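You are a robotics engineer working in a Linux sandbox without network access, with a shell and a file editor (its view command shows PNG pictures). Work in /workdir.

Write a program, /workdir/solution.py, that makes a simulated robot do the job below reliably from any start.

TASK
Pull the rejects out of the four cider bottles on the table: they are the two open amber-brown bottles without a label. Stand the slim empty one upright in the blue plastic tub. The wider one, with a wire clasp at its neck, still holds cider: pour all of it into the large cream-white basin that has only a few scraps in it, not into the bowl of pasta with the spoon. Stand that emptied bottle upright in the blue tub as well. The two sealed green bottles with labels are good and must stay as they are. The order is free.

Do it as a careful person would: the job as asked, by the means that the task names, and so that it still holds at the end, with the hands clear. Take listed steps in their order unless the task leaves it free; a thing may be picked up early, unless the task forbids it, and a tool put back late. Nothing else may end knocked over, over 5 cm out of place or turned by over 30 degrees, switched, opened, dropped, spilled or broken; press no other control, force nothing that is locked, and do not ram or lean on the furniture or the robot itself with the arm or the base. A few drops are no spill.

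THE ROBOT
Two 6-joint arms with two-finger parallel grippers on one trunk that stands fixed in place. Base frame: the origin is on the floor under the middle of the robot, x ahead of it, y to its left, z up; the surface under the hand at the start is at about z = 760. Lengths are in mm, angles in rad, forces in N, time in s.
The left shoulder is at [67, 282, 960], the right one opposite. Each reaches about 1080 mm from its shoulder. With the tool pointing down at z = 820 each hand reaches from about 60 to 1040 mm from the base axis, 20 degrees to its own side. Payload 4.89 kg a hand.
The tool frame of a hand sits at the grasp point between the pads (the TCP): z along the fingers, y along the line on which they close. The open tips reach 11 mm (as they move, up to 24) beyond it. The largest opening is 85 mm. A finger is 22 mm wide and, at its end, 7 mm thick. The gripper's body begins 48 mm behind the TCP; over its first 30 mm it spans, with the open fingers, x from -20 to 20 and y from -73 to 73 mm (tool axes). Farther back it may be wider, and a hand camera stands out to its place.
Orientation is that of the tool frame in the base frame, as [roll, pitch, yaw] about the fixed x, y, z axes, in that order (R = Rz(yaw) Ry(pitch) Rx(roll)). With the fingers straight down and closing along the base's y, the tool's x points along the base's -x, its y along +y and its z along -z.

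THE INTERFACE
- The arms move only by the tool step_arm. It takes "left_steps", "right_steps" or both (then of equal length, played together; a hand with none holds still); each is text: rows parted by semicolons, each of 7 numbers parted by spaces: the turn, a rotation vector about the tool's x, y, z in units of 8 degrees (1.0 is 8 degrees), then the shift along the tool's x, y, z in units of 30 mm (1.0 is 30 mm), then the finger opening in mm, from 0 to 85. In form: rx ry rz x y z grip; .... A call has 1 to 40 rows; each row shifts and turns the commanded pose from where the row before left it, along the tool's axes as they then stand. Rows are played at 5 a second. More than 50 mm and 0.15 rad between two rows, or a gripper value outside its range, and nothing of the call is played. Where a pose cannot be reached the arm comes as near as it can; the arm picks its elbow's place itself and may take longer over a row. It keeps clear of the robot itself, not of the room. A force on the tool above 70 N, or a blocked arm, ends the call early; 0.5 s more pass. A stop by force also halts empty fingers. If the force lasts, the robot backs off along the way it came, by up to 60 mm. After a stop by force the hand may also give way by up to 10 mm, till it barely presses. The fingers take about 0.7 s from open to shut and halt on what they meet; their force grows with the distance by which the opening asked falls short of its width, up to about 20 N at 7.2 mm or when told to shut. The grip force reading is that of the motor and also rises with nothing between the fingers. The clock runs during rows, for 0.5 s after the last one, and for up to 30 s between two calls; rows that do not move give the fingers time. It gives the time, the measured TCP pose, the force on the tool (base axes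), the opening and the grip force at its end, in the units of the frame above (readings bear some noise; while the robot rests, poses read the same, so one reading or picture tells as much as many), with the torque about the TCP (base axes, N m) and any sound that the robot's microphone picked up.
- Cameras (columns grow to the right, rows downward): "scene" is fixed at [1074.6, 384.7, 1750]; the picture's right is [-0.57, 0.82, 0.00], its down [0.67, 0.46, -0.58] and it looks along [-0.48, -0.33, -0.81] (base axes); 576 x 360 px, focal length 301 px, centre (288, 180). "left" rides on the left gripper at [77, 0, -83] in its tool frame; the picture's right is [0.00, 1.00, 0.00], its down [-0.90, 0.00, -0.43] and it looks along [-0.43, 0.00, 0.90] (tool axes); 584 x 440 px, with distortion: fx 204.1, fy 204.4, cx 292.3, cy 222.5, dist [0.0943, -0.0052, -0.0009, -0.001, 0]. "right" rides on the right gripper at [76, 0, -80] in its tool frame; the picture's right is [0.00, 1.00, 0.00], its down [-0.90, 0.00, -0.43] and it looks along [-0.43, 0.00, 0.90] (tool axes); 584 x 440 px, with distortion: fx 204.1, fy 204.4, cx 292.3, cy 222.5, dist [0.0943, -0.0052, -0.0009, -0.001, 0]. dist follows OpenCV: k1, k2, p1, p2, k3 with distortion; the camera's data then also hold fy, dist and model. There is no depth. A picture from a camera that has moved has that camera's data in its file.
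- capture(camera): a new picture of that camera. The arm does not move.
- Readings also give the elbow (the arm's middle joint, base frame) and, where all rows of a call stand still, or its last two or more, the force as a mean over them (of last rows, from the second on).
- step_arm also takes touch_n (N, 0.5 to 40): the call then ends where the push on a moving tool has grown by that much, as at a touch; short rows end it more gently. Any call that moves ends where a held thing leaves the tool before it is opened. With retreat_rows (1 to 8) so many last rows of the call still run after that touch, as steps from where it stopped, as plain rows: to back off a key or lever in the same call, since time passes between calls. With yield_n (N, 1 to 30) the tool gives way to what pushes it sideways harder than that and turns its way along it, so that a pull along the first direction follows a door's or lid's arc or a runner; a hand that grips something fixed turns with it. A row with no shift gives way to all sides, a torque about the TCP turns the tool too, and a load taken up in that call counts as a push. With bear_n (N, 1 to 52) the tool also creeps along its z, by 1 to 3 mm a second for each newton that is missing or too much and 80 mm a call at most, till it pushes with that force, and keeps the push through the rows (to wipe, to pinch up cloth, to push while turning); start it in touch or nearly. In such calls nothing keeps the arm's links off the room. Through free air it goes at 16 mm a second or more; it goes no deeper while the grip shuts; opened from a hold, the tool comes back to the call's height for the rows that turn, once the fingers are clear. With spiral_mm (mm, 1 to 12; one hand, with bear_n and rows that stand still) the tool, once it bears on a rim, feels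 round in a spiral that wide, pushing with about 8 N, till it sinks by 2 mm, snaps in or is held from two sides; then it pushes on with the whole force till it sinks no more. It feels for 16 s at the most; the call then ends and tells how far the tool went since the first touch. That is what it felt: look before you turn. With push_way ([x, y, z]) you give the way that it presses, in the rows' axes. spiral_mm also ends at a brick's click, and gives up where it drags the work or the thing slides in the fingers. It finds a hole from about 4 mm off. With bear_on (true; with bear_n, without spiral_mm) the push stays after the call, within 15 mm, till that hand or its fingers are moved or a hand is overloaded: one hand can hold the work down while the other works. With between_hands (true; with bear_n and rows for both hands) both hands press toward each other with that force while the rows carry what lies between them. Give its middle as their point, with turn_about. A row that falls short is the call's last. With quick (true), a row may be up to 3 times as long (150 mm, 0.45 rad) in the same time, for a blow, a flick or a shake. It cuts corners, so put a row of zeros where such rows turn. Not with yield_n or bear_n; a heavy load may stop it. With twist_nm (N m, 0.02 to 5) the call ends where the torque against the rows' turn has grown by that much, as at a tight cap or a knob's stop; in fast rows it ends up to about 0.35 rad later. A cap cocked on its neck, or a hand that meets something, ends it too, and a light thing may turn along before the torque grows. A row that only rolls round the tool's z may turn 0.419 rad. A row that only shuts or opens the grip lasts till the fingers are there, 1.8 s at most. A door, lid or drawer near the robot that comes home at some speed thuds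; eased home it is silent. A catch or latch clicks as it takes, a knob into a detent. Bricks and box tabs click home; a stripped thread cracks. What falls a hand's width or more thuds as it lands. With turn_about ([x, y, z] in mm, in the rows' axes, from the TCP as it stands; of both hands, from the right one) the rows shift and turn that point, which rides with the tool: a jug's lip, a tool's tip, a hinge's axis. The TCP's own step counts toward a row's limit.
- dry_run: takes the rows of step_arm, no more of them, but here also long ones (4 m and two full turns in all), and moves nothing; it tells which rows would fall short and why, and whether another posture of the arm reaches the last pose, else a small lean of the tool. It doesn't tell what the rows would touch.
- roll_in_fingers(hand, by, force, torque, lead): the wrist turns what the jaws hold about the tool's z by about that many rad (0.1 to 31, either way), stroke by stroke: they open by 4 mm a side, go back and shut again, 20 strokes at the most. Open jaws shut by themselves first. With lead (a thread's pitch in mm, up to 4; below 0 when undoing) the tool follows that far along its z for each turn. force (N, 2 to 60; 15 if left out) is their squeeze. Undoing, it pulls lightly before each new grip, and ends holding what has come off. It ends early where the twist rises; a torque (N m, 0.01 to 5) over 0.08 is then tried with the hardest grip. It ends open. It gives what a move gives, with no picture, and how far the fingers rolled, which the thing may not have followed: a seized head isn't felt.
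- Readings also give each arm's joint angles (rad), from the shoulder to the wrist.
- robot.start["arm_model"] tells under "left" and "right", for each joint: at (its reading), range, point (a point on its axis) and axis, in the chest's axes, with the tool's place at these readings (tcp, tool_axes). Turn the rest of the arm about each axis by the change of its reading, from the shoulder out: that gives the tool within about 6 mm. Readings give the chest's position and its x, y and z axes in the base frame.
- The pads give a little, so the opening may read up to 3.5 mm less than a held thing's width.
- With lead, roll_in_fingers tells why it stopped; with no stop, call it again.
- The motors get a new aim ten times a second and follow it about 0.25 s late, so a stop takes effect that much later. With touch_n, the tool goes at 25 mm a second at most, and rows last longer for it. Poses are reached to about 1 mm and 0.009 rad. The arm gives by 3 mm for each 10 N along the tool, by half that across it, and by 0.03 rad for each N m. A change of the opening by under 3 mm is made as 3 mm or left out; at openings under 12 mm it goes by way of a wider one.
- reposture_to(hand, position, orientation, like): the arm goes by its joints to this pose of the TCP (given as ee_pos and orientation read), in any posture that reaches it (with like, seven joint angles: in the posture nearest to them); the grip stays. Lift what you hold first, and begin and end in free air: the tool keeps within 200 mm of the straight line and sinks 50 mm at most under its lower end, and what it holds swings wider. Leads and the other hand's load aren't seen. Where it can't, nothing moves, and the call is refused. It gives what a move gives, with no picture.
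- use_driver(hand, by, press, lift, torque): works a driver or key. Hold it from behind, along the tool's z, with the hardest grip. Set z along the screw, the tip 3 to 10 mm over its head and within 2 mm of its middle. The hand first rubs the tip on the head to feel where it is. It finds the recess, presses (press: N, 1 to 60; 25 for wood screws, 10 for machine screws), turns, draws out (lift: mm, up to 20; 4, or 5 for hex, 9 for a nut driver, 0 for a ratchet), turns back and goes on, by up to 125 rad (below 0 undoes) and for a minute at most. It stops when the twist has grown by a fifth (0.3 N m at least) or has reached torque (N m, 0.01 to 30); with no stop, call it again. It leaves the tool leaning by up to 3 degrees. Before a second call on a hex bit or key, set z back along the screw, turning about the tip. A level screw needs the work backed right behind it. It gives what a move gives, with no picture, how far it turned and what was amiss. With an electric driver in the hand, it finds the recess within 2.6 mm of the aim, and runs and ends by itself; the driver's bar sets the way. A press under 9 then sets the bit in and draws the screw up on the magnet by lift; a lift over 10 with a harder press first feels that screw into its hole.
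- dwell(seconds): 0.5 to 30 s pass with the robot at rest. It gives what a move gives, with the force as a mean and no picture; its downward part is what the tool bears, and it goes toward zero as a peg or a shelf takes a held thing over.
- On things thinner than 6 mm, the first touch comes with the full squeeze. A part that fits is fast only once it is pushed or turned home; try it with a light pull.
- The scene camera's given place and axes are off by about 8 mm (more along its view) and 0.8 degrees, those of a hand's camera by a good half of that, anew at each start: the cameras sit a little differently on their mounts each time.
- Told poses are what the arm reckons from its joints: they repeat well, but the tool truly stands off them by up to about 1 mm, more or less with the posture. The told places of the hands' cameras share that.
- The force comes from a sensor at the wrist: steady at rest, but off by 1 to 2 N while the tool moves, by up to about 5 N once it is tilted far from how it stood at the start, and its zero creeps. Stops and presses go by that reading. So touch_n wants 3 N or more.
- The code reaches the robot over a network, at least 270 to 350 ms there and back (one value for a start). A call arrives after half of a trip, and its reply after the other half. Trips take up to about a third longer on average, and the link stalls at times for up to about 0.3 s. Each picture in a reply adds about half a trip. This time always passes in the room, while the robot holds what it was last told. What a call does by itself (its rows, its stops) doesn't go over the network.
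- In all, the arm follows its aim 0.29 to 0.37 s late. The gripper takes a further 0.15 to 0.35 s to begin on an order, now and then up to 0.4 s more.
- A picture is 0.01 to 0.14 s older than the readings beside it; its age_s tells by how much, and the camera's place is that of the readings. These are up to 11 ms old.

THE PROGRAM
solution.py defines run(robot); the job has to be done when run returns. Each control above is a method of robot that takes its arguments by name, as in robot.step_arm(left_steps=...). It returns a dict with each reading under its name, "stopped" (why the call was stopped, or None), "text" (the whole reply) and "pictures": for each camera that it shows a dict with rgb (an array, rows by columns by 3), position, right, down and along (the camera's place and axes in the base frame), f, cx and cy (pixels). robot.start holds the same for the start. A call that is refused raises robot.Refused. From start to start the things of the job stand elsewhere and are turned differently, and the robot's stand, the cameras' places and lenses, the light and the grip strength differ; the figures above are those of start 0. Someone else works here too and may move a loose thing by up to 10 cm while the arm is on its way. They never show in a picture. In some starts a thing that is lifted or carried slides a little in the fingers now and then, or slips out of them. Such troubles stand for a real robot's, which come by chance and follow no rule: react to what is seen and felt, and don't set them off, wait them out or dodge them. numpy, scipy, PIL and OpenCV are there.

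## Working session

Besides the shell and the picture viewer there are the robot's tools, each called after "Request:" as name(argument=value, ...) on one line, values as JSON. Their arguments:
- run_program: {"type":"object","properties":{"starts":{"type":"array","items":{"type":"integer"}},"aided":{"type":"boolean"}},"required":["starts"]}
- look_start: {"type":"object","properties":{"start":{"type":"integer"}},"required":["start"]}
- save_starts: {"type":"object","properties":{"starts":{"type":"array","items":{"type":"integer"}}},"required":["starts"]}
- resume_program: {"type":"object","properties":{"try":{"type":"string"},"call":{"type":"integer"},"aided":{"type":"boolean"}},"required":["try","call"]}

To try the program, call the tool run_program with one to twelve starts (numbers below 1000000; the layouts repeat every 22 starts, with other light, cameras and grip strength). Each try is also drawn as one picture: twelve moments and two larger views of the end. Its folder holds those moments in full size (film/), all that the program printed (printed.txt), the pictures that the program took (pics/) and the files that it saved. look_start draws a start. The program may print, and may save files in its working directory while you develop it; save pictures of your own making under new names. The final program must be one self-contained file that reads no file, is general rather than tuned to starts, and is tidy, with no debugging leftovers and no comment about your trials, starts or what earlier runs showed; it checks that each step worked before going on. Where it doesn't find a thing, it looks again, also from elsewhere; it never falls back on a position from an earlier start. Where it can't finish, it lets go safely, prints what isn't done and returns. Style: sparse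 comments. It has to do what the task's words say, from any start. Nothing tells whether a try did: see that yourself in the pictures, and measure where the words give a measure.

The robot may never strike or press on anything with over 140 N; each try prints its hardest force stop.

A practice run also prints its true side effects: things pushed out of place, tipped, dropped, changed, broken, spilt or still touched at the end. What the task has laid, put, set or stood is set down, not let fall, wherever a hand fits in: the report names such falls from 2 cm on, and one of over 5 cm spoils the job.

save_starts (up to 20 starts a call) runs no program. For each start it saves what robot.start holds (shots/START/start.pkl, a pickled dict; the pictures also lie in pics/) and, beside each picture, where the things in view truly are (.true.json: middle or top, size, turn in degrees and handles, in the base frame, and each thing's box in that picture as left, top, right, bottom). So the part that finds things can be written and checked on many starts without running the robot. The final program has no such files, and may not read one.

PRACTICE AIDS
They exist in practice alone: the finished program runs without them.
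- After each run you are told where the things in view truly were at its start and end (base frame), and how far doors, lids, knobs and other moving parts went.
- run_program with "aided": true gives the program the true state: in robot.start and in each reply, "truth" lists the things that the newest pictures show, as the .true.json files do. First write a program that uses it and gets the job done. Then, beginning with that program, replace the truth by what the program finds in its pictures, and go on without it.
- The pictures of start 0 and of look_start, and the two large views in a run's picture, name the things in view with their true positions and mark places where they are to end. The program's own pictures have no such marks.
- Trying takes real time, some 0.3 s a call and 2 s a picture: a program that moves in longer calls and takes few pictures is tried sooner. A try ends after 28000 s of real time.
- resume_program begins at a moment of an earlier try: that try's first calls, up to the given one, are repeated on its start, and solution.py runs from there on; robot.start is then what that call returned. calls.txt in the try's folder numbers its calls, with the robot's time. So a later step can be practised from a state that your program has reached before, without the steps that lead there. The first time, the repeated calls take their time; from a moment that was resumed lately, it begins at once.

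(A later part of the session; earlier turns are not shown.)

```bash
cd /workdir; cat dev/p1.py
```

```text
"""Pour out the clasp bottle and stand both amber bottles in the tub. Lengths in mm, angles in degrees."""
from contextlib import suppress
from copy import copy
from dataclasses import dataclass, replace
from itertools import compress, product

import cv2
import numpy as np
from scipy.optimize import minimize
from scipy.spatial.distance import cdist
from scipy.spatial.transform import Rotation

TABLE = 760.
TABLE_MIDDLE = np.array([860., 0., TABLE])
TABLE_HALF = (400, 660)
TUB_FLOOR = 766.
TUB_RIM = 852.
TUB_HALF = np.array([150., 110.])
TUB_CORNER = 82.
OPEN = 85.
UP = np.array([0., 0., 1.])
SIDE = {'left': 1, 'right': -1}
OTHER = {'left': 'right', 'right': 'left'}
JOINTS = np.array([(-3., -1.6, -1., .05, -1.1, -2.9, -2.98), (3., 1.9, 1., 2.8, 2.5, -.3, 2.98)])
READY = (560, 280, 1250, 0, 45)
LOOKOUTS = ((610, 0, 1200, 8, 38), (700, 430, 1240, 20, 35), (660, 140, 1230, -15, 30))
POST = (520, 640, 1280, 25, 10)
DETOURS = (0, 60, 130, 220, 320), (0, 50, 110, 180, 260, 330)
LIFT = 100.
HOVER = 160.
ABOVE_BOTTLES = 1110.
SLIDE = 30.
FULL_TILT = 140.
ATTEMPTS = 16
GRIPS = {
    'wide': dict(opening=OPEN, width=80., short=2., pitches=range(0, 21, 5), heights=range(122, 153, 6)),
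    'slim': dict(opening=56., width=26., short=4., pitches=range(0, 61, 10), heights=[206]),
}

# Outlines of the round things as (height, radius), and the spoon's handle as (height, distance from its bowl's axis).
SHAPES = {
    'wide': np.array([(0, 40), (150, 40), (195, 15), (250, 15)], float),
    'slim': np.array([(0, 30), (134, 30), (190, 13), (238, 13)], float),
    'green': np.array([(0, 38), (148, 38), (225, 15.5), (296, 14.5)], float),
    'basin': np.array([(101, 130)], float),
    'pasta': np.array([(34, 85), (77, 120)], float),
    'spoon': np.array([(53, 50), (116, 204)], float),
}
BOTTLES = ('wide', 'slim', 'green')
TINT = {'wide': 'amber', 'slim': 'amber', 'green': 'green', 'basin': 'cream', 'pasta': 'brown', 'tub': 'blue',
        'spoon': 'black'}
SURE = {'wide': .3, 'slim': .42, 'green': .27, 'basin': .4, 'pasta': .4, 'tub': .55, 'spoon': .2}
UNCHANGED = {'wide': .9, 'slim': .9, 'green': .5, 'basin': .9, 'pasta': .5, 'tub': .9}
GONE = .6


@dataclass
class Thing:
    kind: str
    foot: np.ndarray
    yaw: float = 0.
    score: float = 0.


# ---------------------------------------------------------------- geometry

def unit(v):
    return v / np.maximum(np.linalg.norm(v, axis=-1, keepdims=True), 1e-9)


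def heading(deg):
    a = np.radians(deg)
    return np.stack([np.cos(a), np.sin(a), np.zeros_like(a)], -1)


def bearing(v):
    return float(np.degrees(np.arctan2(v[1], v[0])))


def apart(a, b):
    return float(np.hypot(*(a - b)[:2]))


def rise(x, low, high):
    return np.clip((x - low) / (high - low), 0, 1)


def turn(axis, deg):
    return Rotation.from_rotvec(np.multiply.outer(np.radians(deg), axis)).as_matrix()


def aim(yaw, pitch):
    """Tool frame that points along yaw and down by pitch, with its camera on top."""
    y = heading(yaw - 90.)
    z = turn(y, -pitch) @ heading(yaw)
    return np.column_stack([np.cross(y, z), y, z])


def tool_pose(reading, hand):
    return (np.array(reading[hand + '_ee_pos'], float),
            Rotation.from_euler('xyz', reading[hand + '_orientation']).as_matrix())


def climb(score, x, step):
    options = dict(initial_simplex=np.vstack([x, x + np.diag(step)]), xatol=.03, fatol=1e-4)
    return minimize(lambda v: -score(v), x, method='Nelder-Mead', options=options).x


def span(half, step):
    return np.arange(-(half // step), half // step + .5) * step


# ---------------------------------------------------------------- cameras

def camera_pose(picture):
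    axes = np.column_stack([picture['right'], picture['down'], picture['along']])
    return np.array(picture['position'], float), Rotation.from_matrix(axes).as_matrix()


def corrected(pose, fix):
    """A camera pose shifted along its own axes by fix[:3] and rolled by fix[3]."""
    return pose[0] + pose[1] @ fix[:3], pose[1] @ turn(UP, fix[3])


def pixels(picture, q):
    """Pixel positions of points given in the camera's axes."""
    k1, k2, p1, p2, k3 = picture.get('dist', np.zeros(5))
    depth = np.maximum(q[..., 2], 1.)
    x, y = np.clip(q[..., 0] / depth, -2, 2), np.clip(q[..., 1] / depth, -2, 2)
    s = x * x + y * y
    k = 1 + s * (k1 + s * (k2 + s * k3))
    u = picture['f'] * (x * k + 2 * p1 * x * y + p2 * (s + 2 * x * x)) + picture['cx']
    v = picture.get('fy', picture['f']) * (y * k + p1 * (s + 2 * y * y) + 2 * p2 * x * y) + picture['cy']
    return np.stack([u, v], -1) - .5


def sample(image, uv):
    flat = uv.reshape(-1, 2).astype(np.float32)
    width = min(len(flat), 1024)
    block = np.resize(flat, (-(-len(flat) // width), width, 2))
    values = cv2.remap(image, block, None, cv2.INTER_LINEAR, borderMode=cv2.BORDER_REPLICATE)
    return values.reshape(-1, *image.shape[2:])[:len(flat)].reshape(uv.shape[:-1] + image.shape[2:])


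def log_image(picture, blur):
    return np.log(cv2.GaussianBlur(picture['rgb'].astype(np.float32), (0, 0), blur) + 12)


def gripper_edges():
    """Points on the outline of the open pads and the palm in tool axes, a step outward, and a weight."""
    edges = []
    for s in (1, -1):
        y = s * OPEN / 2
        edges += [((-9.8, y, z), (0, -s, 0), 1.) for z in np.linspace(-23, 8, 12)]
        edges += [((x, y, 11), (0, -s, 0), 1.) for x in np.linspace(-7, 7, 8)]
        edges += [((9.6, y + s * d, 11), (1, 0, 0), 2.) for d in np.linspace(1.5, 5.5, 4)]
        edges += [((11.7, s * d, -48), (1, 0, 0), 1.) for d in np.linspace(8.5, 14, 5)]
        edges += [((9.5, s * 15.6, -48), (0, s, 0), 2.)]
    return [np.array(column, float) for column in zip(*edges)]


def told_mount(reading, hand):
    p, R = tool_pose(reading, hand)
    c, C = camera_pose(reading['pictures'][hand])
    return R.T @ (c - p), R.T @ C


def calibrate_mount(mount, pictures):
    """The correction that lays the gripper's known outline over its own camera's pictures."""
    points, outward, weight = gripper_edges()

    def overlap(fixes, images, gap):
        c, C = map(np.array, zip(*[corrected(mount, fix) for fix in fixes]))
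        inner, outer = (pixels(pictures[0], (points + s * gap * outward - c[:, None]) @ C) for s in (-1, 1))
        steps = [np.tanh((sample(image, outer) - sample(image, inner)) / .5) for image in images]
        return np.mean(steps, 0) @ weight / weight.sum()

    soft, sharp = ([log_image(p, blur).max(-1) for p in pictures] for blur in (1.5, .8))
    grid = np.array(list(product(span(12, 1.2), span(12, 1.2), span(20, 2), [0.])))
    fix = grid[np.argmax(overlap(grid, soft, 1.2))]
    for images, gap in ((soft, 1.), (sharp, .45)):
        fix = climb(lambda v: overlap([v], images, gap)[0], fix, [gap, gap, 2 * gap, .5])
    return fix


class View:
    """A picture with its corrected pose, a mask of what the robot hides, and soft colour classes."""

    def __init__(self, picture, fix, mount=None, opening=OPEN, hidden_by=()):
        self.picture = picture
        self.centre, self.axes = corrected(camera_pose(picture), fix)
        self.image = log_image(picture, .8)
        self.clear = np.zeros(self.image.shape[:2], np.float32)
        self.clear[3:-3, 3:-3] = 1
        if mount is not None:
            self.mask_gripper(corrected(mount, fix), opening)
        for balls in hidden_by:
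            self.mask_balls(balls)
        self.tints = self.classify()

    def project(self, points):
        return pixels(self.picture, (points - self.centre) @ self.axes)

    def mask_gripper(self, mount, opening):
        y, tip = opening / 2, 12 + min(.25 * (OPEN - opening), 13)
        half = np.array([(14, 0, -48), (14, 17, -48), (2, 22, -48), (20, y - 16, -48), (-11, y - 1, tip - 38),
                         (-11, y - 1, tip), (11, y - 1, tip), (11, y + 9, tip), (14, y + 15, tip - 24),
                         (14, y + 38, tip - 50), (14, 95, -62), (0, 95, -80), (0, 0, -80)])
        for s in (1, -1):
            corners = pixels(self.picture, (half * (1, s, 1) - mount[0]) @ mount[1])
            cv2.fillPoly(self.clear, [corners.round().astype(np.int32)], 0)

    def mask_balls(self, balls):
        for q, r in zip((balls[:, :3] - self.centre) @ self.axes, balls[:, 3]):
            if q[2] > 80 and np.hypot(q[0], q[1]) < 1.8 * q[2]:
                middle, edge = pixels(self.picture, np.array([q, q + (r + 6) * unit(q * (1, 1, 0))]))
                cv2.circle(self.clear, (int(middle[0]), int(middle[1])), int(np.linalg.norm(edge - middle)), 0, -1)

    def patched(self, earlier):
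        """This view with what the robot hides filled in from an earlier one from the same place."""
        view = copy(self)
        view.image = np.where(self.clear[..., None] > 0, self.image, earlier.image)
        view.clear = np.maximum(self.clear, earlier.clear)
        return view

    def classify(self):
        """Colours are judged against the neutral tablecloth."""
        uv = self.project(np.array(list(product(range(520, 1300, 15), range(-700, 800, 15), [TABLE]))))
        cloth = sample(self.image, uv)[sample(self.clear, uv) > .99]
        if len(cloth) < 50:
            cloth = self.image[3:-3, 3:-3].reshape(-1, 3)
        cloth = cloth[cloth[:, 2] >= np.percentile(cloth[:, 2], 45)]
        r, g, b = np.moveaxis(self.image - np.median(cloth, 0), -1, 0)
        red, yellow = r - g, g - b
        return {
            'amber': rise(g, -.7, -1.) * rise(red, .11, .21),
            'amber on blue': rise(g, -.6, -.9) * rise(yellow, -.25, -.1) * rise(red, -.08, .02),
            'green': rise(g, -.55, -.85) * rise(red, .22, .15) * rise(yellow, .1, .25),
            'blue': rise(yellow, -.1, -.28),
            'cream': rise(yellow, .04, .08) * rise(yellow, .3, .2) * rise(g, -.8, -.5),
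            'brown': rise(yellow, .2, .4) * rise(red, .05, .15),
            'black': rise(g, -.3, -.6) * rise(abs(red) + abs(yellow), .3, .18),
        }


# ---------------------------------------------------------------- finding things

def bottle_outline(kind, feet, eye, by_edges):
    """Points on a standing bottle's outline as seen from the eye, their normals, and which of them exist."""
    shape = SHAPES[kind]
    height = np.linspace(shape[1, 0] * .45, shape[-1, 0] - 4, 20)
    lean = np.arctan((np.interp(height - 1, *shape.T) - np.interp(height + 1, *shape.T)) / 2)
    height, lean = np.r_[height, np.full(3, shape[1, 0])], np.r_[lean, np.radians([6, 13, 20])]
    if not by_edges:
        height, lean = np.r_[height, np.full(7, shape[-1, 0])], np.r_[lean, np.radians(np.linspace(10, 70, 7))]
    radius = np.interp(height, *shape.T) * (.98 if by_edges else 1)
    to_eye = eye - feet[:, None]
    cosine = (radius - np.tan(lean) * (to_eye[..., 2] - height)) / np.hypot(to_eye[..., 0], to_eye[..., 1]).clip(1)
    if by_edges:
        # The dark ring of the mouth tells the distance best.
        height, radius = (np.r_[v, np.full(16, top)] for v, top in zip((height, radius), shape[-1]))
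        lean = np.r_[lean, np.zeros(16)]
        cosine = np.c_[cosine, np.tile(np.cos(np.radians(np.linspace(10, 174, 16))), (len(feet), 1))]
    angle = np.degrees(np.arccos(cosine.clip(-1, 1)))
    facing = np.degrees(np.arctan2(to_eye[..., 1], to_eye[..., 0]))
    out = heading(np.hstack([facing + angle, facing - angle]))
    height, lean, radius = (np.tile(v, 2)[:, None] for v in (height, lean, radius))
    return (feet[:, None] + radius * out + height * UP, np.cos(lean) * out + np.sin(lean) * UP,
            np.tile(abs(cosine) < 1, 2))


def outline(kind, feet, yaws, eye, by_edges=False):
    if kind in BOTTLES:
        return bottle_outline(kind, feet, eye, by_edges)
    if kind == 'tub':
        angles = np.r_[np.arange(10., 360, 20), np.repeat([90., 270.], 5), 0, 0, 180, 180]
        normals = heading(angles)
        centres = np.sign(normals.round(6))[:, :2] * (TUB_HALF - TUB_CORNER)
        centres[18:28, 0], centres[28:, 1] = np.tile(span(56, 28), 2), [-14, 14, -14, 14]
        points = np.c_[centres, np.full(len(angles), TUB_RIM - TABLE - 3)] + TUB_CORNER * normals
    elif kind == 'spoon':
        along = np.tile(np.linspace(*SHAPES['spoon'], 12), (2, 1))
        normals = heading(np.repeat([90., -90.], 12))
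        points = np.outer(along[:, 0], UP) + np.outer(along[:, 1], heading(0.)) + 8 * normals
    else:
        height, radius = SHAPES[kind][0 if kind == 'pasta' else -1]
        normals = heading(np.arange(0., 360, 10))
        points = height * UP + (radius - 1) * normals
    spin = turn(UP, -yaws)
    return feet[:, None] + points @ spin, normals @ spin, np.ones((len(feet), len(points)), bool)


def probes(kind, feet, yaws, view, by_edges=False):
    """Pixels just inside and just outside each candidate's outline, and how far both are in sight."""
    points, normals, exists = outline(kind, feet, yaws, view.centre, by_edges)
    if by_edges:
        inset = outset = np.linalg.norm(points - view.centre, axis=-1, keepdims=True) / view.picture['f']
    else:
        inset, outset = {'basin': (16, 12), 'pasta': (12, 12), 'tub': (10, 10), 'spoon': (8, 8)}.get(kind, (9, 6))
    inner, outer = view.project(points - inset * normals), view.project(points + outset * normals)
    return inner, outer, exists * sample(view.clear, inner) * sample(view.clear, outer)


def match(kind, feet, yaws, views, by_edges=False):
    """How well each candidate place fits: by its colour inside and not outside, or by crisp edges."""
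    total, count = np.zeros(len(feet)), np.zeros(len(feet))
    for view in views:
        inner, outer, seen = probes(kind, feet, yaws, view, by_edges)
        if by_edges:
            step = sample(view.image, outer) - sample(view.image, inner)
            chroma = np.linalg.norm(step - step.mean(-1, keepdims=True), axis=-1)
            value = np.tanh(np.hypot(step.mean(-1), 2.5 * chroma) / .4)
        else:
            tint = view.tints['amber on blue' if feet[0, 2] == TUB_FLOOR else TINT[kind]]
            value = sample(tint, inner) - .8 * sample(tint, outer)
        total += (seen * value).sum(1)
        count += seen.sum(1)
    return total / (count + 12)


def sameness(thing, pairs):
    """Near 1 if the contrast along a thing's outline is as it was, given later and earlier views from fixed places."""
    common = whole = 1.
    for pair in pairs:
        steps, both_seen = [], 1.
        for view in pair:
            inner, outer, seen = probes(thing.kind, thing.foot[None], np.array([thing.yaw]), view)
            steps.append(np.tanh(2 * (sample(view.image, outer) - sample(view.image, inner))))
            both_seen = both_seen * seen[..., None]
        common += 2 * (both_seen * steps[0] * steps[1]).sum()
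        whole += (both_seen * (steps[0] ** 2 + steps[1] ** 2)).sum()
    return common / whole


def fit(thing, views, by_edges=False):
    return match(thing.kind, thing.foot[None], np.array([thing.yaw]), views, by_edges)[0]


def best_of(kind, views, feet, yaws, by_edges=False):
    chunks = range(0, len(feet), 4000)
    scores = np.concatenate([match(kind, feet[i:i + 4000], yaws[i:i + 4000], views, by_edges) for i in chunks])
    best = np.argmax(scores)
    return Thing(kind, feet[best], float(yaws[best]), float(scores[best]))


def candidates(middle, half, step, yaws=(0.,)):
    half = np.broadcast_to(half, 2)
    grid = np.stack(np.meshgrid(span(half[0], step), span(half[1], step), [0.], yaws), -1).reshape(-1, 4)
    return middle + grid[:, :3], grid[:, 3]


def refine(thing, views, within=7.):
    """Settle a roughly found thing on its edges; its score stays that of the colours."""
    turns = thing.kind == 'tub'
    yaws = thing.yaw + (span(4, 1) if turns else np.zeros(1))
    rough = best_of(thing.kind, views, *candidates(thing.foot, within, 1.4 if turns else .7, yaws), by_edges=True)

    def edges(v):
        return match(thing.kind, np.array([[v[0], v[1], thing.foot[2]]]), v[2:], views, True)[0]

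    x, y, yaw = climb(edges, np.r_[rough.foot[:2], rough.yaw], [.5, .5, .5 * turns])
    return replace(thing, foot=np.array([x, y, thing.foot[2]]), yaw=float(yaw))


def find(kind, views, middle, half, avoid=(), yaws=None):
    """The best place for a thing of this kind within a box, apart from the things to avoid."""
    step = 6. if kind in BOTTLES else 12.
    if yaws is None:
        yaws = np.arange(0., 180, 15) if kind == 'tub' else np.zeros(1)
    feet, turned = candidates(middle, half, step, yaws)
    free = np.ones(len(feet), bool)
    for other in avoid:
        free &= np.hypot(*(feet - other.foot)[:, :2].T) > 58
    rough = best_of(kind, views, feet[free], turned[free])
    yaws = rough.yaw + (span(10, 2.5) if kind == 'tub' else np.zeros(1))
    return refine(best_of(kind, views, *candidates(rough.foot, step, step / 4, yaws)), views)


def is_there(bottle, view):
    """In a close view: the bottle's outline is crisp and the glass within it amber."""
    uv = view.project(bottle.foot + np.outer(np.linspace(110, 225, 24), UP))
    seen = sample(view.clear, uv)
    return (seen * sample(view.tints['amber'], uv)).sum() > .4 * seen.sum() and fit(bottle, [view], True) > .3


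def find_spoon(bowl, views):
    yaws, aside = np.array(list(product(np.arange(0., 360, 1), span(36, 3)))).T
    return best_of('spoon', views, bowl.foot + aside[:, None] * heading(yaws + 90), yaws)


def find_all(views):
    middle, half = TABLE_MIDDLE, TABLE_HALF
    things = {kind: find(kind, views, middle, half) for kind in ('basin', 'pasta', 'tub')}
    things['spoon'] = find_spoon(things['pasta'], views)
    greens = []
    for name in ('green 1', 'green 2'):
        things[name] = find('green', views, middle, half, greens)
        greens.append(things[name])
    # The slim outline fits only the slim bottle well, while the wide one covers both.
    things['slim'] = find('slim', views, middle, half, greens)
    things['wide'] = find('wide', views, middle, half, greens + [things['slim']])
    return things


def calibrate_scene(picture, things, hidden_by):
    """The correction that lays the things found by the hands over the scene camera's picture."""
    view = View(picture, np.zeros(4), hidden_by=hidden_by)

    def overlap(fix, by_edges):
        view.centre, view.axes = corrected(camera_pose(picture), fix)
        return sum(fit(thing, [view], by_edges) for thing in things)

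    fix = max((np.array([x, y, 0, 0]) for x, y in product(span(48, 8), span(48, 8))), key=lambda v: overlap(v, False))
    for by_edges in (False, True):
        fix = climb(lambda v: overlap(v, by_edges) - (v[2] / 80) ** 2 - (v[3] / 8) ** 2, fix, [3, 3, 6, .4])
    return fix
```

```bash
cd /workdir; cat dev/p2.py
```

```text
# ---------------------------------------------------------------- the arms and the room around them

def base_of(hand):
    return np.array([60., 420. * SIDE[hand], 960.])


def working_pose(hand, x, y, z, inward, pitch):
    return np.array([x, y * SIDE[hand], z], float), aim(-float(inward) * SIDE[hand], float(pitch))


def watching_pose(hand, x, y, z, inward, forward):
    lean = turn(heading(0.), -inward * SIDE[hand]) @ turn(heading(90.), -forward)
    return np.array([x, y * SIDE[hand], z], float), lean @ np.diag([-1., 1., -1.])


def raised(pose, by, back=0.):
    p, R = pose
    return p + by * UP - back * unit(R[:, 2] * (1, 1, 0)), R


def between(a, b, shares):
    spin = Rotation.from_matrix(a[1].T @ b[1]).as_rotvec()
    turned = a[1] @ Rotation.from_rotvec(np.outer(shares, spin)).as_matrix()
    return list(zip(a[0] + np.outer(shares, b[0] - a[0]), turned))


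def line(*poses, step=36.):
    """Rows through the poses, eased at each of them; the first is left out."""
    path = []
    for a, b in zip(poses, poses[1:]):
        angle = np.degrees(Rotation.from_matrix(a[1].T @ b[1]).magnitude())
        count = int(1.2 * max(np.linalg.norm(b[0] - a[0]) / step, angle / 6)) + 1
        u = np.arange(1, count + 1) / count
        path += between(a, b, .6 * u + .4 * u * u * (3 - 2 * u))
    return path


def posture(hand, p, R):
    """Joint angles with the wrist above the tool, whether they can be reached, and balls around the links."""
    def dot(a, b):
        return (a * b).sum(-1)

    s, base, z = SIDE[hand], base_of(hand), R[..., 2]
    third = p - 242 * z
    radius = np.hypot(*(third - base)[:, :2].T)
    swing = np.arctan2(third[:, 1] - base[1], third[:, 0] - base[0]) + s * np.arcsin(134 / radius.clip(135))
    ahead = heading(np.degrees(swing))
    across = np.cross(UP, ahead)
    link = unit(np.cross(across, z))
    second = third - 100 * link
    out, up = dot(second - base, ahead), second[:, 2] - base[2]
    elbow = np.arccos(((out ** 2 + up ** 2 - 425 ** 2 - 392 ** 2) / (2 * 425 * 392)).clip(-1, 1))
    shoulder = np.arctan2(out, up) - np.arctan2(392 * np.sin(elbow), 425 + 392 * np.cos(elbow))
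    joints = np.column_stack([
        -s * swing, shoulder, 0 * swing, elbow,
        (np.arctan2(link[:, 2], dot(link, ahead)) + shoulder + elbow + np.pi) % (2 * np.pi) - np.pi,
        np.arctan2(dot(z, np.cross(across, link)), -s * dot(z, across)),
        -s * np.arctan2(dot(np.cross(R[..., 0], link), z), -dot(link, R[..., 0]))])
    reached = ((np.hypot(out, up) < 812) & (radius > 250) & (joints > JOINTS[0]).all(1) & (joints < JOINTS[1]).all(1))
    first = second + 127 * s * across
    bend = base + 425 * (np.sin(shoulder)[:, None] * ahead + np.cos(shoulder)[:, None] * UP)
    points = [second, (first + second) / 2] + [first + u * (bend - first) for u in np.linspace(0, 1, 7)]
    return joints, reached, np.concatenate([np.stack(points, 1), np.full((len(p), len(points), 1), 48.)], -1)


def bottle_balls(kind, foot, axis=UP):
    shape = SHAPES[kind]
    height = np.linspace(shape[0, 1] / 2, shape[-1, 0] - 8, 13)
    radius = np.interp(height, *shape.T)
    if kind == 'wide':
        height, radius = np.r_[height, 232, 258], np.r_[radius, 24, 27]
    return np.c_[foot + np.outer(height, axis), radius]


def hand_balls(opening):
    y, tip = opening / 2, 12 + min(.25 * (OPEN - opening), 13)
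    finger = np.array([(0, y + 3, tip - 8, 12), (0, y + 6, tip - 24, 13), (0, y + 11, tip - 40, 16),
                       (0, y + 15, tip - 56, 19), (0, .5 * y + 28, -70, 22), (0, 22, -66, 22), (0, 30, -92, 28)])
    middle = [(0, 0, z, 41) for z in range(-112, -275, -26)] + [(82, 0, -96, 27), (50, 0, -118, 24)]
    return np.vstack([finger, finger * (1, -1, 1, 1), middle])


def placed(balls, p, R):
    """Balls given in tool axes, at each of the poses."""
    centres = p[:, None] + balls[:, :3] @ R.transpose(0, 2, 1)
    return np.concatenate([centres, np.broadcast_to(balls[:, 3:], centres.shape[:2] + (1,))], -1)


def placed_at(balls, pose):
    return placed(balls, pose[0][None], pose[1][None])[0]


def whole_arm(hand, pose, balls):
    return np.vstack([placed_at(balls, pose), posture(hand, pose[0][None], pose[1][None])[2][0]])


def distance(obstacle, points):
    """From each point to a thing, or to a set of balls."""
    if isinstance(obstacle, np.ndarray):
        return (cdist(points, obstacle[:, :3]) - obstacle[:, 3]).min(1)
    kind, foot = obstacle.kind, obstacle.foot
    if kind in BOTTLES:
        return distance(bottle_balls(kind, foot), points)
    if kind == 'spoon':
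        height, out = np.linspace(*SHAPES['spoon'], 10).T
        centres = foot + np.outer(height, UP) + np.outer(out, heading(obstacle.yaw))
        return distance(np.c_[centres, np.full(10, 8.)], points)
    if kind == 'tub':
        beyond = abs((points - foot) @ turn(UP, obstacle.yaw))[:, :2] - (TUB_HALF - TUB_CORNER)
        side, above = np.linalg.norm(beyond.clip(0), axis=1) - TUB_CORNER, points[:, 2] - TUB_RIM
    else:
        height, radius = SHAPES[kind][-1]
        side, above = np.hypot(*(points - foot)[:, :2].T) - radius, points[:, 2] - foot[2] - height
    return np.hypot(side.clip(0), above.clip(0)) + np.maximum(side, above).clip(None, 0)


def room(hand, path, balls, obstacles):
    """The clearance of the arm and the tool's balls at each pose; far below zero where it is out of reach."""
    p, R = map(np.array, zip(*path))
    _, reached, links = posture(hand, p, R)
    body = np.concatenate([placed(balls, p, R), links], 1).reshape(-1, 4)
    gaps = np.min([body[:, 2] - TABLE] + [distance(o, body[:, :3]) for o in obstacles], 0) - body[:, 3]
    return np.where(reached, gaps.reshape(len(p), -1).min(1), -1000.)


def route(hand, start, goal, balls, obstacles, step):
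    """A short way with room to spare, through three poses that may be drawn back and lifted; None if there is none."""
    def vias(share):
        p, R = between(start, goal, [share])[0]
        back = unit((base_of(hand) - p) * (1, 1, 0))
        poses = [(p + by * back + lift * UP, R) for by, lift in product(*DETOURS)]
        return list(compress(poses, room(hand, poses, balls, obstacles) > least))

    def leg_cost(a, b):
        gaps = room(hand, line(a, b, step=24), balls, obstacles)
        if gaps.min() <= least:
            return np.inf
        return np.linalg.norm(b[0] - a[0]) * (1 + 80 * np.exp(-gaps / 12).mean())

    least = np.clip(room(hand, [start, goal], balls, obstacles).min() - 2, -50, -8)
    stages, cost = [[start], vias(0), vias(.5), vias(1), [goal]], np.zeros(1)
    if not all(stages):
        return None
    for here, there in zip(stages, stages[1:]):
        cost = cost[..., None] + [[leg_cost(a, b) for b in there] for a in here]
    best = np.unravel_index(np.argmin(cost), cost.shape)
    return line(*[stage[i] for stage, i in zip(stages, best)], step=step) if cost[best] < np.inf else None


# ---------------------------------------------------------------- planning the handling

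@dataclass
class Grip:
    """How a hand takes a bottle: from which side, pointing how far down, and how high above its foot."""
    hand: str
    kind: str
    yaw: float
    pitch: float
    height: float

    @property
    def opening(self):
        return GRIPS[self.kind]['opening']

    def pose(self, foot):
        return raised((foot, aim(self.yaw, self.pitch)), self.height, GRIPS[self.kind]['short'])

    def approach(self, foot):
        """Hover, stand off, straight above, and around the bottle."""
        pose = self.pose(foot)
        return raised(pose, 210, 140), raised(pose, 100, 85), raised(pose, 80), pose

    def balls(self):
        """The hand with the bottle, and room under its foot in case it slides."""
        axis = aim(0., self.pitch).T @ UP
        held, slid = (bottle_balls(self.kind, -(self.height + by) * axis, axis) for by in (0, SLIDE))
        return np.vstack([hand_balls(GRIPS[self.kind]['width']), held, slid[:1]])


def without(things, *names):
    return [thing for name, thing in things.items() if name not in names]


def tub_spots(tub):
    return [np.r_[(tub.foot + 49 * end * heading(tub.yaw))[:2], TUB_FLOOR] for end in (1, -1)]


def in_tub(things, kind):
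    return kind in things and distance(things['tub'], things[kind].foot[None])[0] < -45


def plan_stand(grip, things, spots):
    """The best of the spots, and the grip turned to the side from which to set the bottle down there."""
    plans = []
    for spot, off in product(spots, span(48, 8)):
        turned = replace(grip, yaw=bearing(spot - base_of(grip.hand)) + off)
        down = turned.pose(spot)
        path = between(down, raised(down, HOVER), np.linspace(0, 1, 6))
        gap = min(room(grip.hand, path, hand_balls(grip.opening), without(things, grip.kind)).min(),
                  room(grip.hand, path, grip.balls(), without(things, grip.kind, 'tub'))[2:].min())
        plans.append((min(gap, 25) - .04 * abs(off), turned, spot))
    return max(plans, key=lambda plan: plan[0])


def pour_path(grip, basin, yaw, side, short, tilts):
    """The bottle rolls to one side about the way it is held, as low as the hand and its foot clear the rim."""
    tilts, ahead = np.asarray(tilts, float), heading(yaw)
    roll = turn(ahead, -side * tilts)
    R = roll @ aim(yaw, grip.pitch)
    upright = rise(tilts, 45, 0)[:, None]
    mouth = basin.foot - (55 + 35 * upright) * side * np.cross(UP, ahead) - (short + 70 * upright) * ahead
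    p = mouth - roll @ UP * (SHAPES[grip.kind][-1, 0] - grip.height)
    body = placed(grip.balls(), np.zeros_like(p), R)
    p[:, 2] = basin.foot[2] + SHAPES['basin'][-1, 0] + 24 - (body[..., 2] - body[..., 3]).min(1)
    return list(zip(p, R))


def plan_pour(grip, things):
    basin, plans = things['basin'], []
    for off, side, short in product(span(36, 9), (1, -1), (0, 25, 50)):
        way = bearing(basin.foot - base_of(grip.hand)) + off, side, short
        path = pour_path(grip, basin, *way, np.linspace(0, FULL_TILT, 15))
        gap = room(grip.hand, path, grip.balls(), without(things, grip.kind, 'basin', 'tub')).min()
        plans.append((min(gap, 40) - 15 - .05 * abs(off) - .1 * short - (side != SIDE[grip.hand]), way))
    return max(plans, key=lambda plan: plan[0])


def room_onward(grip, things):
    """The least room from the lift on: on the way to the tub, and in it."""
    gap, turned, spot = plan_stand(grip, things, tub_spots(things['tub']))
    start, goal = raised(grip.pose(things[grip.kind].foot), LIFT), raised(turned.pose(spot), HOVER)
    others = without(things, grip.kind)
    path = route(grip.hand, start, goal, grip.balls(), others, 24)
    return min(gap, room(grip.hand, path, grip.balls(), others).min()) if path else -1000.


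def plan_grip(kind, things, working, to_pour=False):
    """A grip with room enough from here to the tub, and low on the bottle in case it slides."""
    def worth(gap):
        return 1.3 * min(gap, 6) + .25 * min(gap, 25)

    foot, limits, plans = things[kind].foot, GRIPS[kind], []
    for hand, off, pitch, height in product(SIDE, span(66, 6), limits['pitches'], limits['heights']):
        grip = Grip(hand, kind, bearing(foot - base_of(hand)) + off, float(pitch), float(height))
        poses = grip.approach(foot)
        if not posture(hand, *map(np.array, zip(*poses, raised(poses[-1], LIFT))))[1].all():
            continue
        gap = room(hand, line(*poses, step=25), hand_balls(grip.opening), without(things, kind)).min()
        over_rim = TUB_FLOOR + height + 112 * np.sin(np.radians(pitch)) - 41 - TUB_RIM
        cost = (off / 30) ** 2 + (pitch / 25) ** 2 + .5 * (height - min(limits['heights'])) + 2 * (hand != working)
        plans.append((min(gap, over_rim + 3), cost, grip))
    plans.sort(key=lambda plan: plan[1] - worth(plan[0]))
    best = -100., None
    for hand in SIDE:
        for gap, cost, grip in [plan for plan in plans if plan[2].hand == hand][:6]:
            if to_pour and plan_pour(grip, things)[0] < 0:
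                cost += 20
            if worth(gap) - cost > best[0]:
                gap = min(gap, room_onward(grip, things) + 4)
            if gap > 0 and worth(gap) - cost > best[0]:
                best = worth(gap) - cost, grip
    return best
```

```bash
cd /workdir; cat dev/p3.py
```

```text
# ---------------------------------------------------------------- the job

class Trouble(Exception):
    """A step did not go as planned."""


class Moved(Trouble):
    """Something no longer stands where the step expected it."""


class Job:
    """One arm works with its wrist above the tool while the other watches from the side."""

    def __init__(self, robot):
        self.robot = robot
        self.reading = robot.start
        self.mount = {hand: told_mount(robot.start, hand) for hand in SIDE}
        self.fix = {}
        self.opening = {hand: OPEN for hand in SIDE}
        self.hand = None
        self.grip = None
        self.things = {}
        self.earlier = []
        self.unsure = set()
        self.troubles = []
        self.poured = 0.
        self.emptied = False

    # ---- moving

    def pose(self, hand=None):
        return tool_pose(self.reading, hand or self.hand)

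    @property
    def held(self):
        return self.grip and self.grip.kind

    def balls(self, hand):
        return self.grip.balls() if self.grip and hand == self.hand else hand_balls(self.opening[hand])

    def check_hold(self):
        if not self.grip:
            return
        kind, width = self.grip.kind, self.reading[self.hand + '_grip_width']
        if 'left the tool' in (self.reading['stopped'] or '') or abs(width - GRIPS[kind]['width']) > 8:
            self.opening[self.hand], self.grip = self.grip.opening, None
            self.things[kind] = Thing(kind, np.r_[self.pose()[0][:2], TABLE])
            if in_tub(self.things, kind):
                self.things[kind].foot[2] = TUB_FLOOR
            raise Trouble(f'the {kind} bottle is not in the fingers')

    def play(self, path, hand=None, **options):
        """Play the poses as rows. True if a touch that was asked for ended them."""
        hand = hand or self.hand
        for first in range(0, len(path), 40):
            (p, R), rows = self.pose(hand), []
            for next_p, next_R in path[first:first + 40]:
                spin = Rotation.from_matrix(R.T @ next_R).as_rotvec(degrees=True) / 8
                rows.append(' '.join(f'{v:.4f}' for v in (*spin, *(R.T @ (next_p - p) / 30), self.opening[hand])))
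                p, R = next_p, next_R
            self.reading = self.robot.step_arm(**{hand + '_steps': '; '.join(rows)}, **options)
            self.check_hold()
            if self.reading['stopped']:
                if 'touch_n' in options:
                    return True
                raise Trouble(self.reading['stopped'])
            if np.linalg.norm(self.pose(hand)[0] - p) > 12:
                raise Trouble(f'the {hand} arm fell short')
        return False

    def go(self, *poses, step=36., **options):
        return self.play(line(self.pose(), *poses, step=step), **options)

    def travel(self, goal):
        idle = OTHER[self.hand]
        obstacles = without(self.things, self.held) + [placed_at(self.balls(idle), self.pose(idle))]
        path = route(self.hand, self.pose(), goal, self.balls(self.hand), obstacles, 28 if self.grip else 38)
        if path is None:
            raise Trouble('there is no free way for the arm')
        self.play(path)

    def set_fingers(self, opening):
        self.opening[self.hand] = opening
        self.play([self.pose()] * 2)

    def reposture(self, hand, pose, like):
        angles = Rotation.from_matrix(pose[1]).as_euler('xyz')
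        self.reading = self.robot.reposture_to(hand=hand, position=pose[0].tolist(), orientation=angles.tolist(),
                                               like=[float(q) for q in like])
        if np.linalg.norm(self.pose(hand)[0] - pose[0]) > 12:
            raise Trouble(f'the {hand} arm did not change its posture')

    def work_with(self, hand):
        if hand == self.hand:
            return
        if self.hand:
            self.travel(working_pose(self.hand, *READY))
            self.reposture(self.hand, watching_pose(self.hand, *POST), self.robot.start[self.hand + '_joint angles'])
        self.hand, self.earlier = None, self.earlier[:1]
        p, R = working_pose(hand, *READY)
        self.reposture(hand, (p, R), posture(hand, p[None], R[None])[0][0])
        self.hand = hand

    def weigh(self, seconds=.6):
        self.reading = self.robot.dwell(seconds=seconds)
        self.check_hold()
        return -self.reading[self.hand + '_ft_force'][2]

    # ---- looking

    def picture(self, camera):
        return self.robot.capture(camera=camera)['pictures'][camera]

    def arms(self, camera):
        """Balls around the parts of the robot that may stand in this camera's view."""
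        return [whole_arm(hand, self.pose(hand), self.balls(hand)) if hand == self.hand
                else placed_at(self.balls(hand), self.pose(hand)) for hand in SIDE if hand != camera]

    def view(self, camera):
        return View(self.picture(camera), self.fix[camera], self.mount.get(camera), self.opening.get(camera),
                    self.arms(camera))

    def first_look(self):
        """Calibrate the cameras and find everything."""
        pictures = {hand: [self.robot.start['pictures'][hand]] for hand in SIDE}
        for pose in (watching_pose('right', 680, 220, 1260, 0, 35), watching_pose('right', *POST)):
            self.play(line(self.pose('right'), pose), 'right')
            pictures['right'].append(self.picture('right'))
        self.work_with('left')
        pictures['left'].append(self.picture('left'))
        self.go(working_pose('left', *LOOKOUTS[0]))
        pictures['left'].append(self.picture('left'))
        self.fix = {hand: calibrate_mount(self.mount[hand], pictures[hand]) for hand in SIDE}
        views = [View(picture, self.fix[hand], self.mount[hand]) for hand in SIDE for picture in pictures[hand]]
        self.things = find_all(views)
        for lookout in LOOKOUTS[1:]:
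            if any(thing.score < SURE[thing.kind] for thing in self.things.values()):
                self.travel(working_pose('left', *lookout))
                views.append(self.view('left'))
                self.things = find_all(views)
        for thing in self.things.values():
            if thing.kind in ('wide', 'slim', 'tub', 'basin') and thing.score < .6 * SURE[thing.kind]:
                raise Trouble(f'nothing that fits "{thing.kind}" is in sight')
        scene = self.picture('scene')
        self.fix['scene'] = calibrate_scene(scene, list(self.things.values()), self.arms('scene'))
        self.earlier = [View(scene, self.fix['scene'], hidden_by=self.arms('scene')),
                        View(pictures['right'][-1], self.fix['right'], self.mount['right'])]

    def neighbours(self, name):
        """The standing bottles that this thing cannot be taken for."""
        others = without(self.things, name, self.held)
        return [other for other in others if other.kind in BOTTLES and self.things[name].kind in BOTTLES]

    def search_area(self, thing):
        """A bottle in the tub goes where the tub goes; anything else stays near its last place."""
        if thing.foot[2] == TUB_FLOOR:
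            return np.r_[self.things['tub'].foot[:2], TUB_FLOOR], 66
        return thing.foot, 130

    def follow(self, name, views):
        """True if this thing is seen to stand elsewhere now; its place is then updated."""
        thing = self.things[name]
        now = find(thing.kind, views, *self.search_area(thing), self.neighbours(name))
        shifted = apart(now.foot, thing.foot) > (22 if thing.kind == 'green' else 12)
        turned = abs((now.yaw - thing.yaw + 90) % 180 - 90) > 8
        if not (shifted or turned) or now.score < max(SURE[now.kind], fit(thing, views) + .12):
            return False
        self.things[name] = now
        if name == 'pasta':
            self.things['spoon'] = find_spoon(now, views)
        return True

    def look_round(self):
        """Views from every free camera, and the names of what has been moved since the last ones."""
        views = [self.view(camera) for camera in ('scene', OTHER[self.hand], self.hand)[:2 if self.grip else 3]]
        pairs, moved = list(zip(views, self.earlier)), []
        self.earlier = [view.patched(earlier) for view, earlier in pairs] + views[len(pairs):2]
        for name in [name for name in self.things if name not in ('spoon', self.held)]:
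            thing = self.things[name]
            same, to_take = sameness(thing, pairs), name in GRIPS and not in_tub(self.things, name)
            if same < UNCHANGED[thing.kind] and self.follow(name, views) or to_take and same < GONE:
                moved.append(name)
                if to_take:
                    self.unsure.add(name)
        return views, moved

    def check_places(self):
        views, moved = self.look_round()
        if moved:
            raise Moved(', '.join(moved))
        return views

    def spot(self, kind, views):
        """Whether this bottle is seen standing, near its last place or anywhere on the table."""
        for middle, half in (self.search_area(self.things[kind]), (TABLE_MIDDLE, TABLE_HALF)):
            found = find(kind, views, middle, half, self.neighbours(kind))
            if found.score > SURE[kind]:
                self.things[kind] = found
                found.foot[2] = TUB_FLOOR if in_tub(self.things, kind) else TABLE
                return True
        return False

    def look_for(self, *kinds):
        """Find bottles again, from more places until there is no doubt; forget those that stand nowhere."""
        self.travel(working_pose(self.hand, *READY))
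        views, _ = self.look_round()
        self.unsure.update(kind for kind in kinds if kind in self.things)
        for lookout in LOOKOUTS:
            self.travel(working_pose(self.hand, *lookout))
            views.append(self.view(self.hand))
            self.unsure = {kind for kind in sorted(self.unsure) if not self.spot(kind, views)}
            if not self.unsure:
                return
        for kind in self.unsure:
            print(f'The {kind} bottle is not seen standing anywhere.')
            del self.things[kind]
        self.unsure = set()

    # ---- handling

    def pick(self, kind):
        _, grip = plan_grip(kind, self.things, self.hand, to_pour=kind == 'wide' and not self.emptied)
        if grip is None:
            raise Trouble(f'there is no room to take the {kind} bottle')
        self.work_with(grip.hand)
        self.opening[self.hand] = grip.opening
        self.travel(grip.approach(self.things[kind].foot)[0])
        self.check_places()
        self.close_in(grip)
        self.set_fingers(0.)
        self.grip = grip
        self.check_hold()
        self.go(raised(self.pose(), LIFT), step=12)

    def close_in(self, grip):
        """Approach by sight, then lower the open fingers around the bottle by feel."""
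        kind, views = grip.kind, []
        for stage in (1, 2):
            self.go(grip.approach(self.things[kind].foot)[stage], step=25)
            views.append(self.check_places()[-1])
            seen = refine(self.things[kind], views, 12. / stage)
            if not is_there(seen, views[0]):
                raise Trouble(f'the {kind} bottle is not in front of the hand')
            self.things[kind] = seen
        foot = self.things[kind].foot
        for _ in range(4):
            p, R = grip.pose(foot)
            self.go((np.r_[p[:2], self.pose()[0][2] + 6], R), step=8)
            twist = np.array(self.reading[self.hand + '_ft_torque'])
            if not self.go((p, R), step=5, touch_n=4):
                return
            side = np.sign((self.reading[self.hand + '_ft_torque'] - twist) @ heading(grip.yaw))
            foot = foot + 2.5 * side * heading(grip.yaw + 90)
            self.go(raised(self.pose(), 12), step=8)
        raise Trouble(f'the fingers keep landing on the {kind} bottle')

    def tilt(self, way, goal, step):
        axis = self.pose()[1] @ aim(0., self.grip.pitch).T @ UP
        now = np.degrees(np.arccos(axis[2].clip(-1, 1)))
        tilts = np.linspace(now, goal, int(abs(goal - now) / step) + 2)[1:]
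        self.play(pour_path(self.grip, *way, tilts))

    def pour(self, way):
        self.travel(pour_path(self.grip, *way, [0])[0])
        self.check_places()
        before = self.weigh()
        try:
            self.tilt(way, 45, 3)
            self.check_places()
            self.tilt(way, FULL_TILT, 1.2)
            weights = [self.weigh(2.)]
            while len(weights) < 3 or weights[-2] - weights[-1] > .12 and len(weights) < 15:
                weights.append(self.weigh(1.5))
        finally:
            if self.grip:
                self.tilt(way, 0, 4)
                self.poured += before - self.weigh()
        if self.poured < .25:
            raise Trouble('the bottle has not become lighter')
        self.emptied = True

    def choose_spots(self):
        """Both ends of the tub, or for the wide bottle the one that leaves most room to bring in the slim one."""
        spots = tub_spots(self.things['tub'])
        if self.grip.kind == 'slim' or 'slim' not in self.things or in_tub(self.things, 'slim'):
            return spots
        return [max(spots, key=lambda spot: 2 * plan_stand(self.grip, self.things, [spot])[0]
                    + plan_grip('slim', {**self.things, 'wide': Thing('wide', spot)}, self.hand)[0])]

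    def stand(self, spots):
        gap, grip, spot = plan_stand(self.grip, self.things, spots)
        if gap < 0:
            raise Trouble(f'there is no room to stand the {grip.kind} bottle')
        self.travel(raised(grip.pose(spot), HOVER))
        self.check_places()
        self.set_down(grip, spot)

    def set_down(self, grip, spot):
        """Lower the bottle by feel, let go, and rise off it."""
        down = grip.pose(spot)
        heights = np.r_[np.arange(self.pose()[0][2] - down[0][2] - 10, 45, -10), np.arange(40, -26, -2.5)]
        touched = self.play([raised(down, height) for height in heights], touch_n=4)
        if not touched or self.pose()[0][2] > down[0][2] + 50:
            self.go(raised(down, LIFT), step=20)
            raise Trouble(f'the {grip.kind} bottle did not meet the floor where expected')
        self.things[grip.kind] = Thing(grip.kind, spot)
        self.grip = None
        self.set_fingers(grip.opening)
        self.go(raised(self.pose(), 35), step=6)
        self.go(raised(down, HOVER), step=25)

    # ---- the whole of it

    def stands_in_tub(self, kind):
        return in_tub(self.things, kind) and kind not in (*self.unsure, self.held)

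    def left_to_do(self):
        steps = [('pour the cider into the basin', self.emptied),
                 ('stand the wide bottle in the tub', self.stands_in_tub('wide')),
                 ('stand the slim bottle in the tub', self.stands_in_tub('slim'))]
        return [step for step, done in steps if not done]

    def next_bottle(self):
        """The wide one first, unless it keeps giving trouble."""
        if self.grip:
            return self.grip.kind
        done = {'wide': self.emptied and self.stands_in_tub('wide'), 'slim': self.stands_in_tub('slim')}
        waiting = [kind for kind in done if kind in self.things and not done[kind]]
        return min(waiting, key=lambda kind: self.troubles.count(kind) // 3, default=None)

    def handle(self, kind):
        if not self.grip:
            self.pick(kind)
        if kind == 'wide' and not self.emptied:
            gap, way = plan_pour(self.grip, self.things)
            # A basin beyond this arm's reach is left to the other one, which takes the bottle from the tub.
            if gap >= 0:
                self.pour((self.things['basin'], *way))
        self.stand(self.choose_spots())

    def recover(self):
        """Take the open fingers straight up to above the bottles, as far as the arm reaches, and look again."""
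        self.work_with(self.hand or 'left')
        self.set_fingers(self.opening[self.hand])
        path = line(self.pose(), raised(self.pose(), max(ABOVE_BOTTLES - self.pose()[0][2], 0)), step=12)
        self.play(list(compress(path, posture(self.hand, *map(np.array, zip(*path)))[1])))
        self.look_round()
        self.look_for()

    def work(self):
        self.first_look()
        for _ in range(ATTEMPTS):
            kind = None
            try:
                if self.unsure and not self.grip:
                    self.recover()
                if not self.next_bottle():
                    self.look_for('wide', 'slim')
                kind = self.next_bottle()
                if not kind:
                    return
                self.handle(kind)
            except Moved as change:
                print('No longer where it was:', change)
            except (Trouble, self.robot.Refused) as trouble:
                print('Trying again:', trouble)
                self.troubles.append(kind)
                if kind:
                    self.unsure.add(kind)

    def leave(self):
        """Set down whatever is still held, where it came from or in the tub, and draw the hand back."""
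        if self.grip:
            for spots in ([self.things[self.grip.kind].foot], tub_spots(self.things['tub'])):
                with suppress(Trouble, self.robot.Refused):
                    if self.grip:
                        self.stand(spots)
        if self.unsure and not self.grip:
            with suppress(Trouble, self.robot.Refused):
                self.recover()


def run(robot):
    job = Job(robot)
    try:
        job.work()
    except (Trouble, robot.Refused) as trouble:
        print('Giving up:', trouble)
    job.leave()
    left = job.left_to_do()
    print('Not done: ' + '; '.join(left) if left else 'Done.')
```

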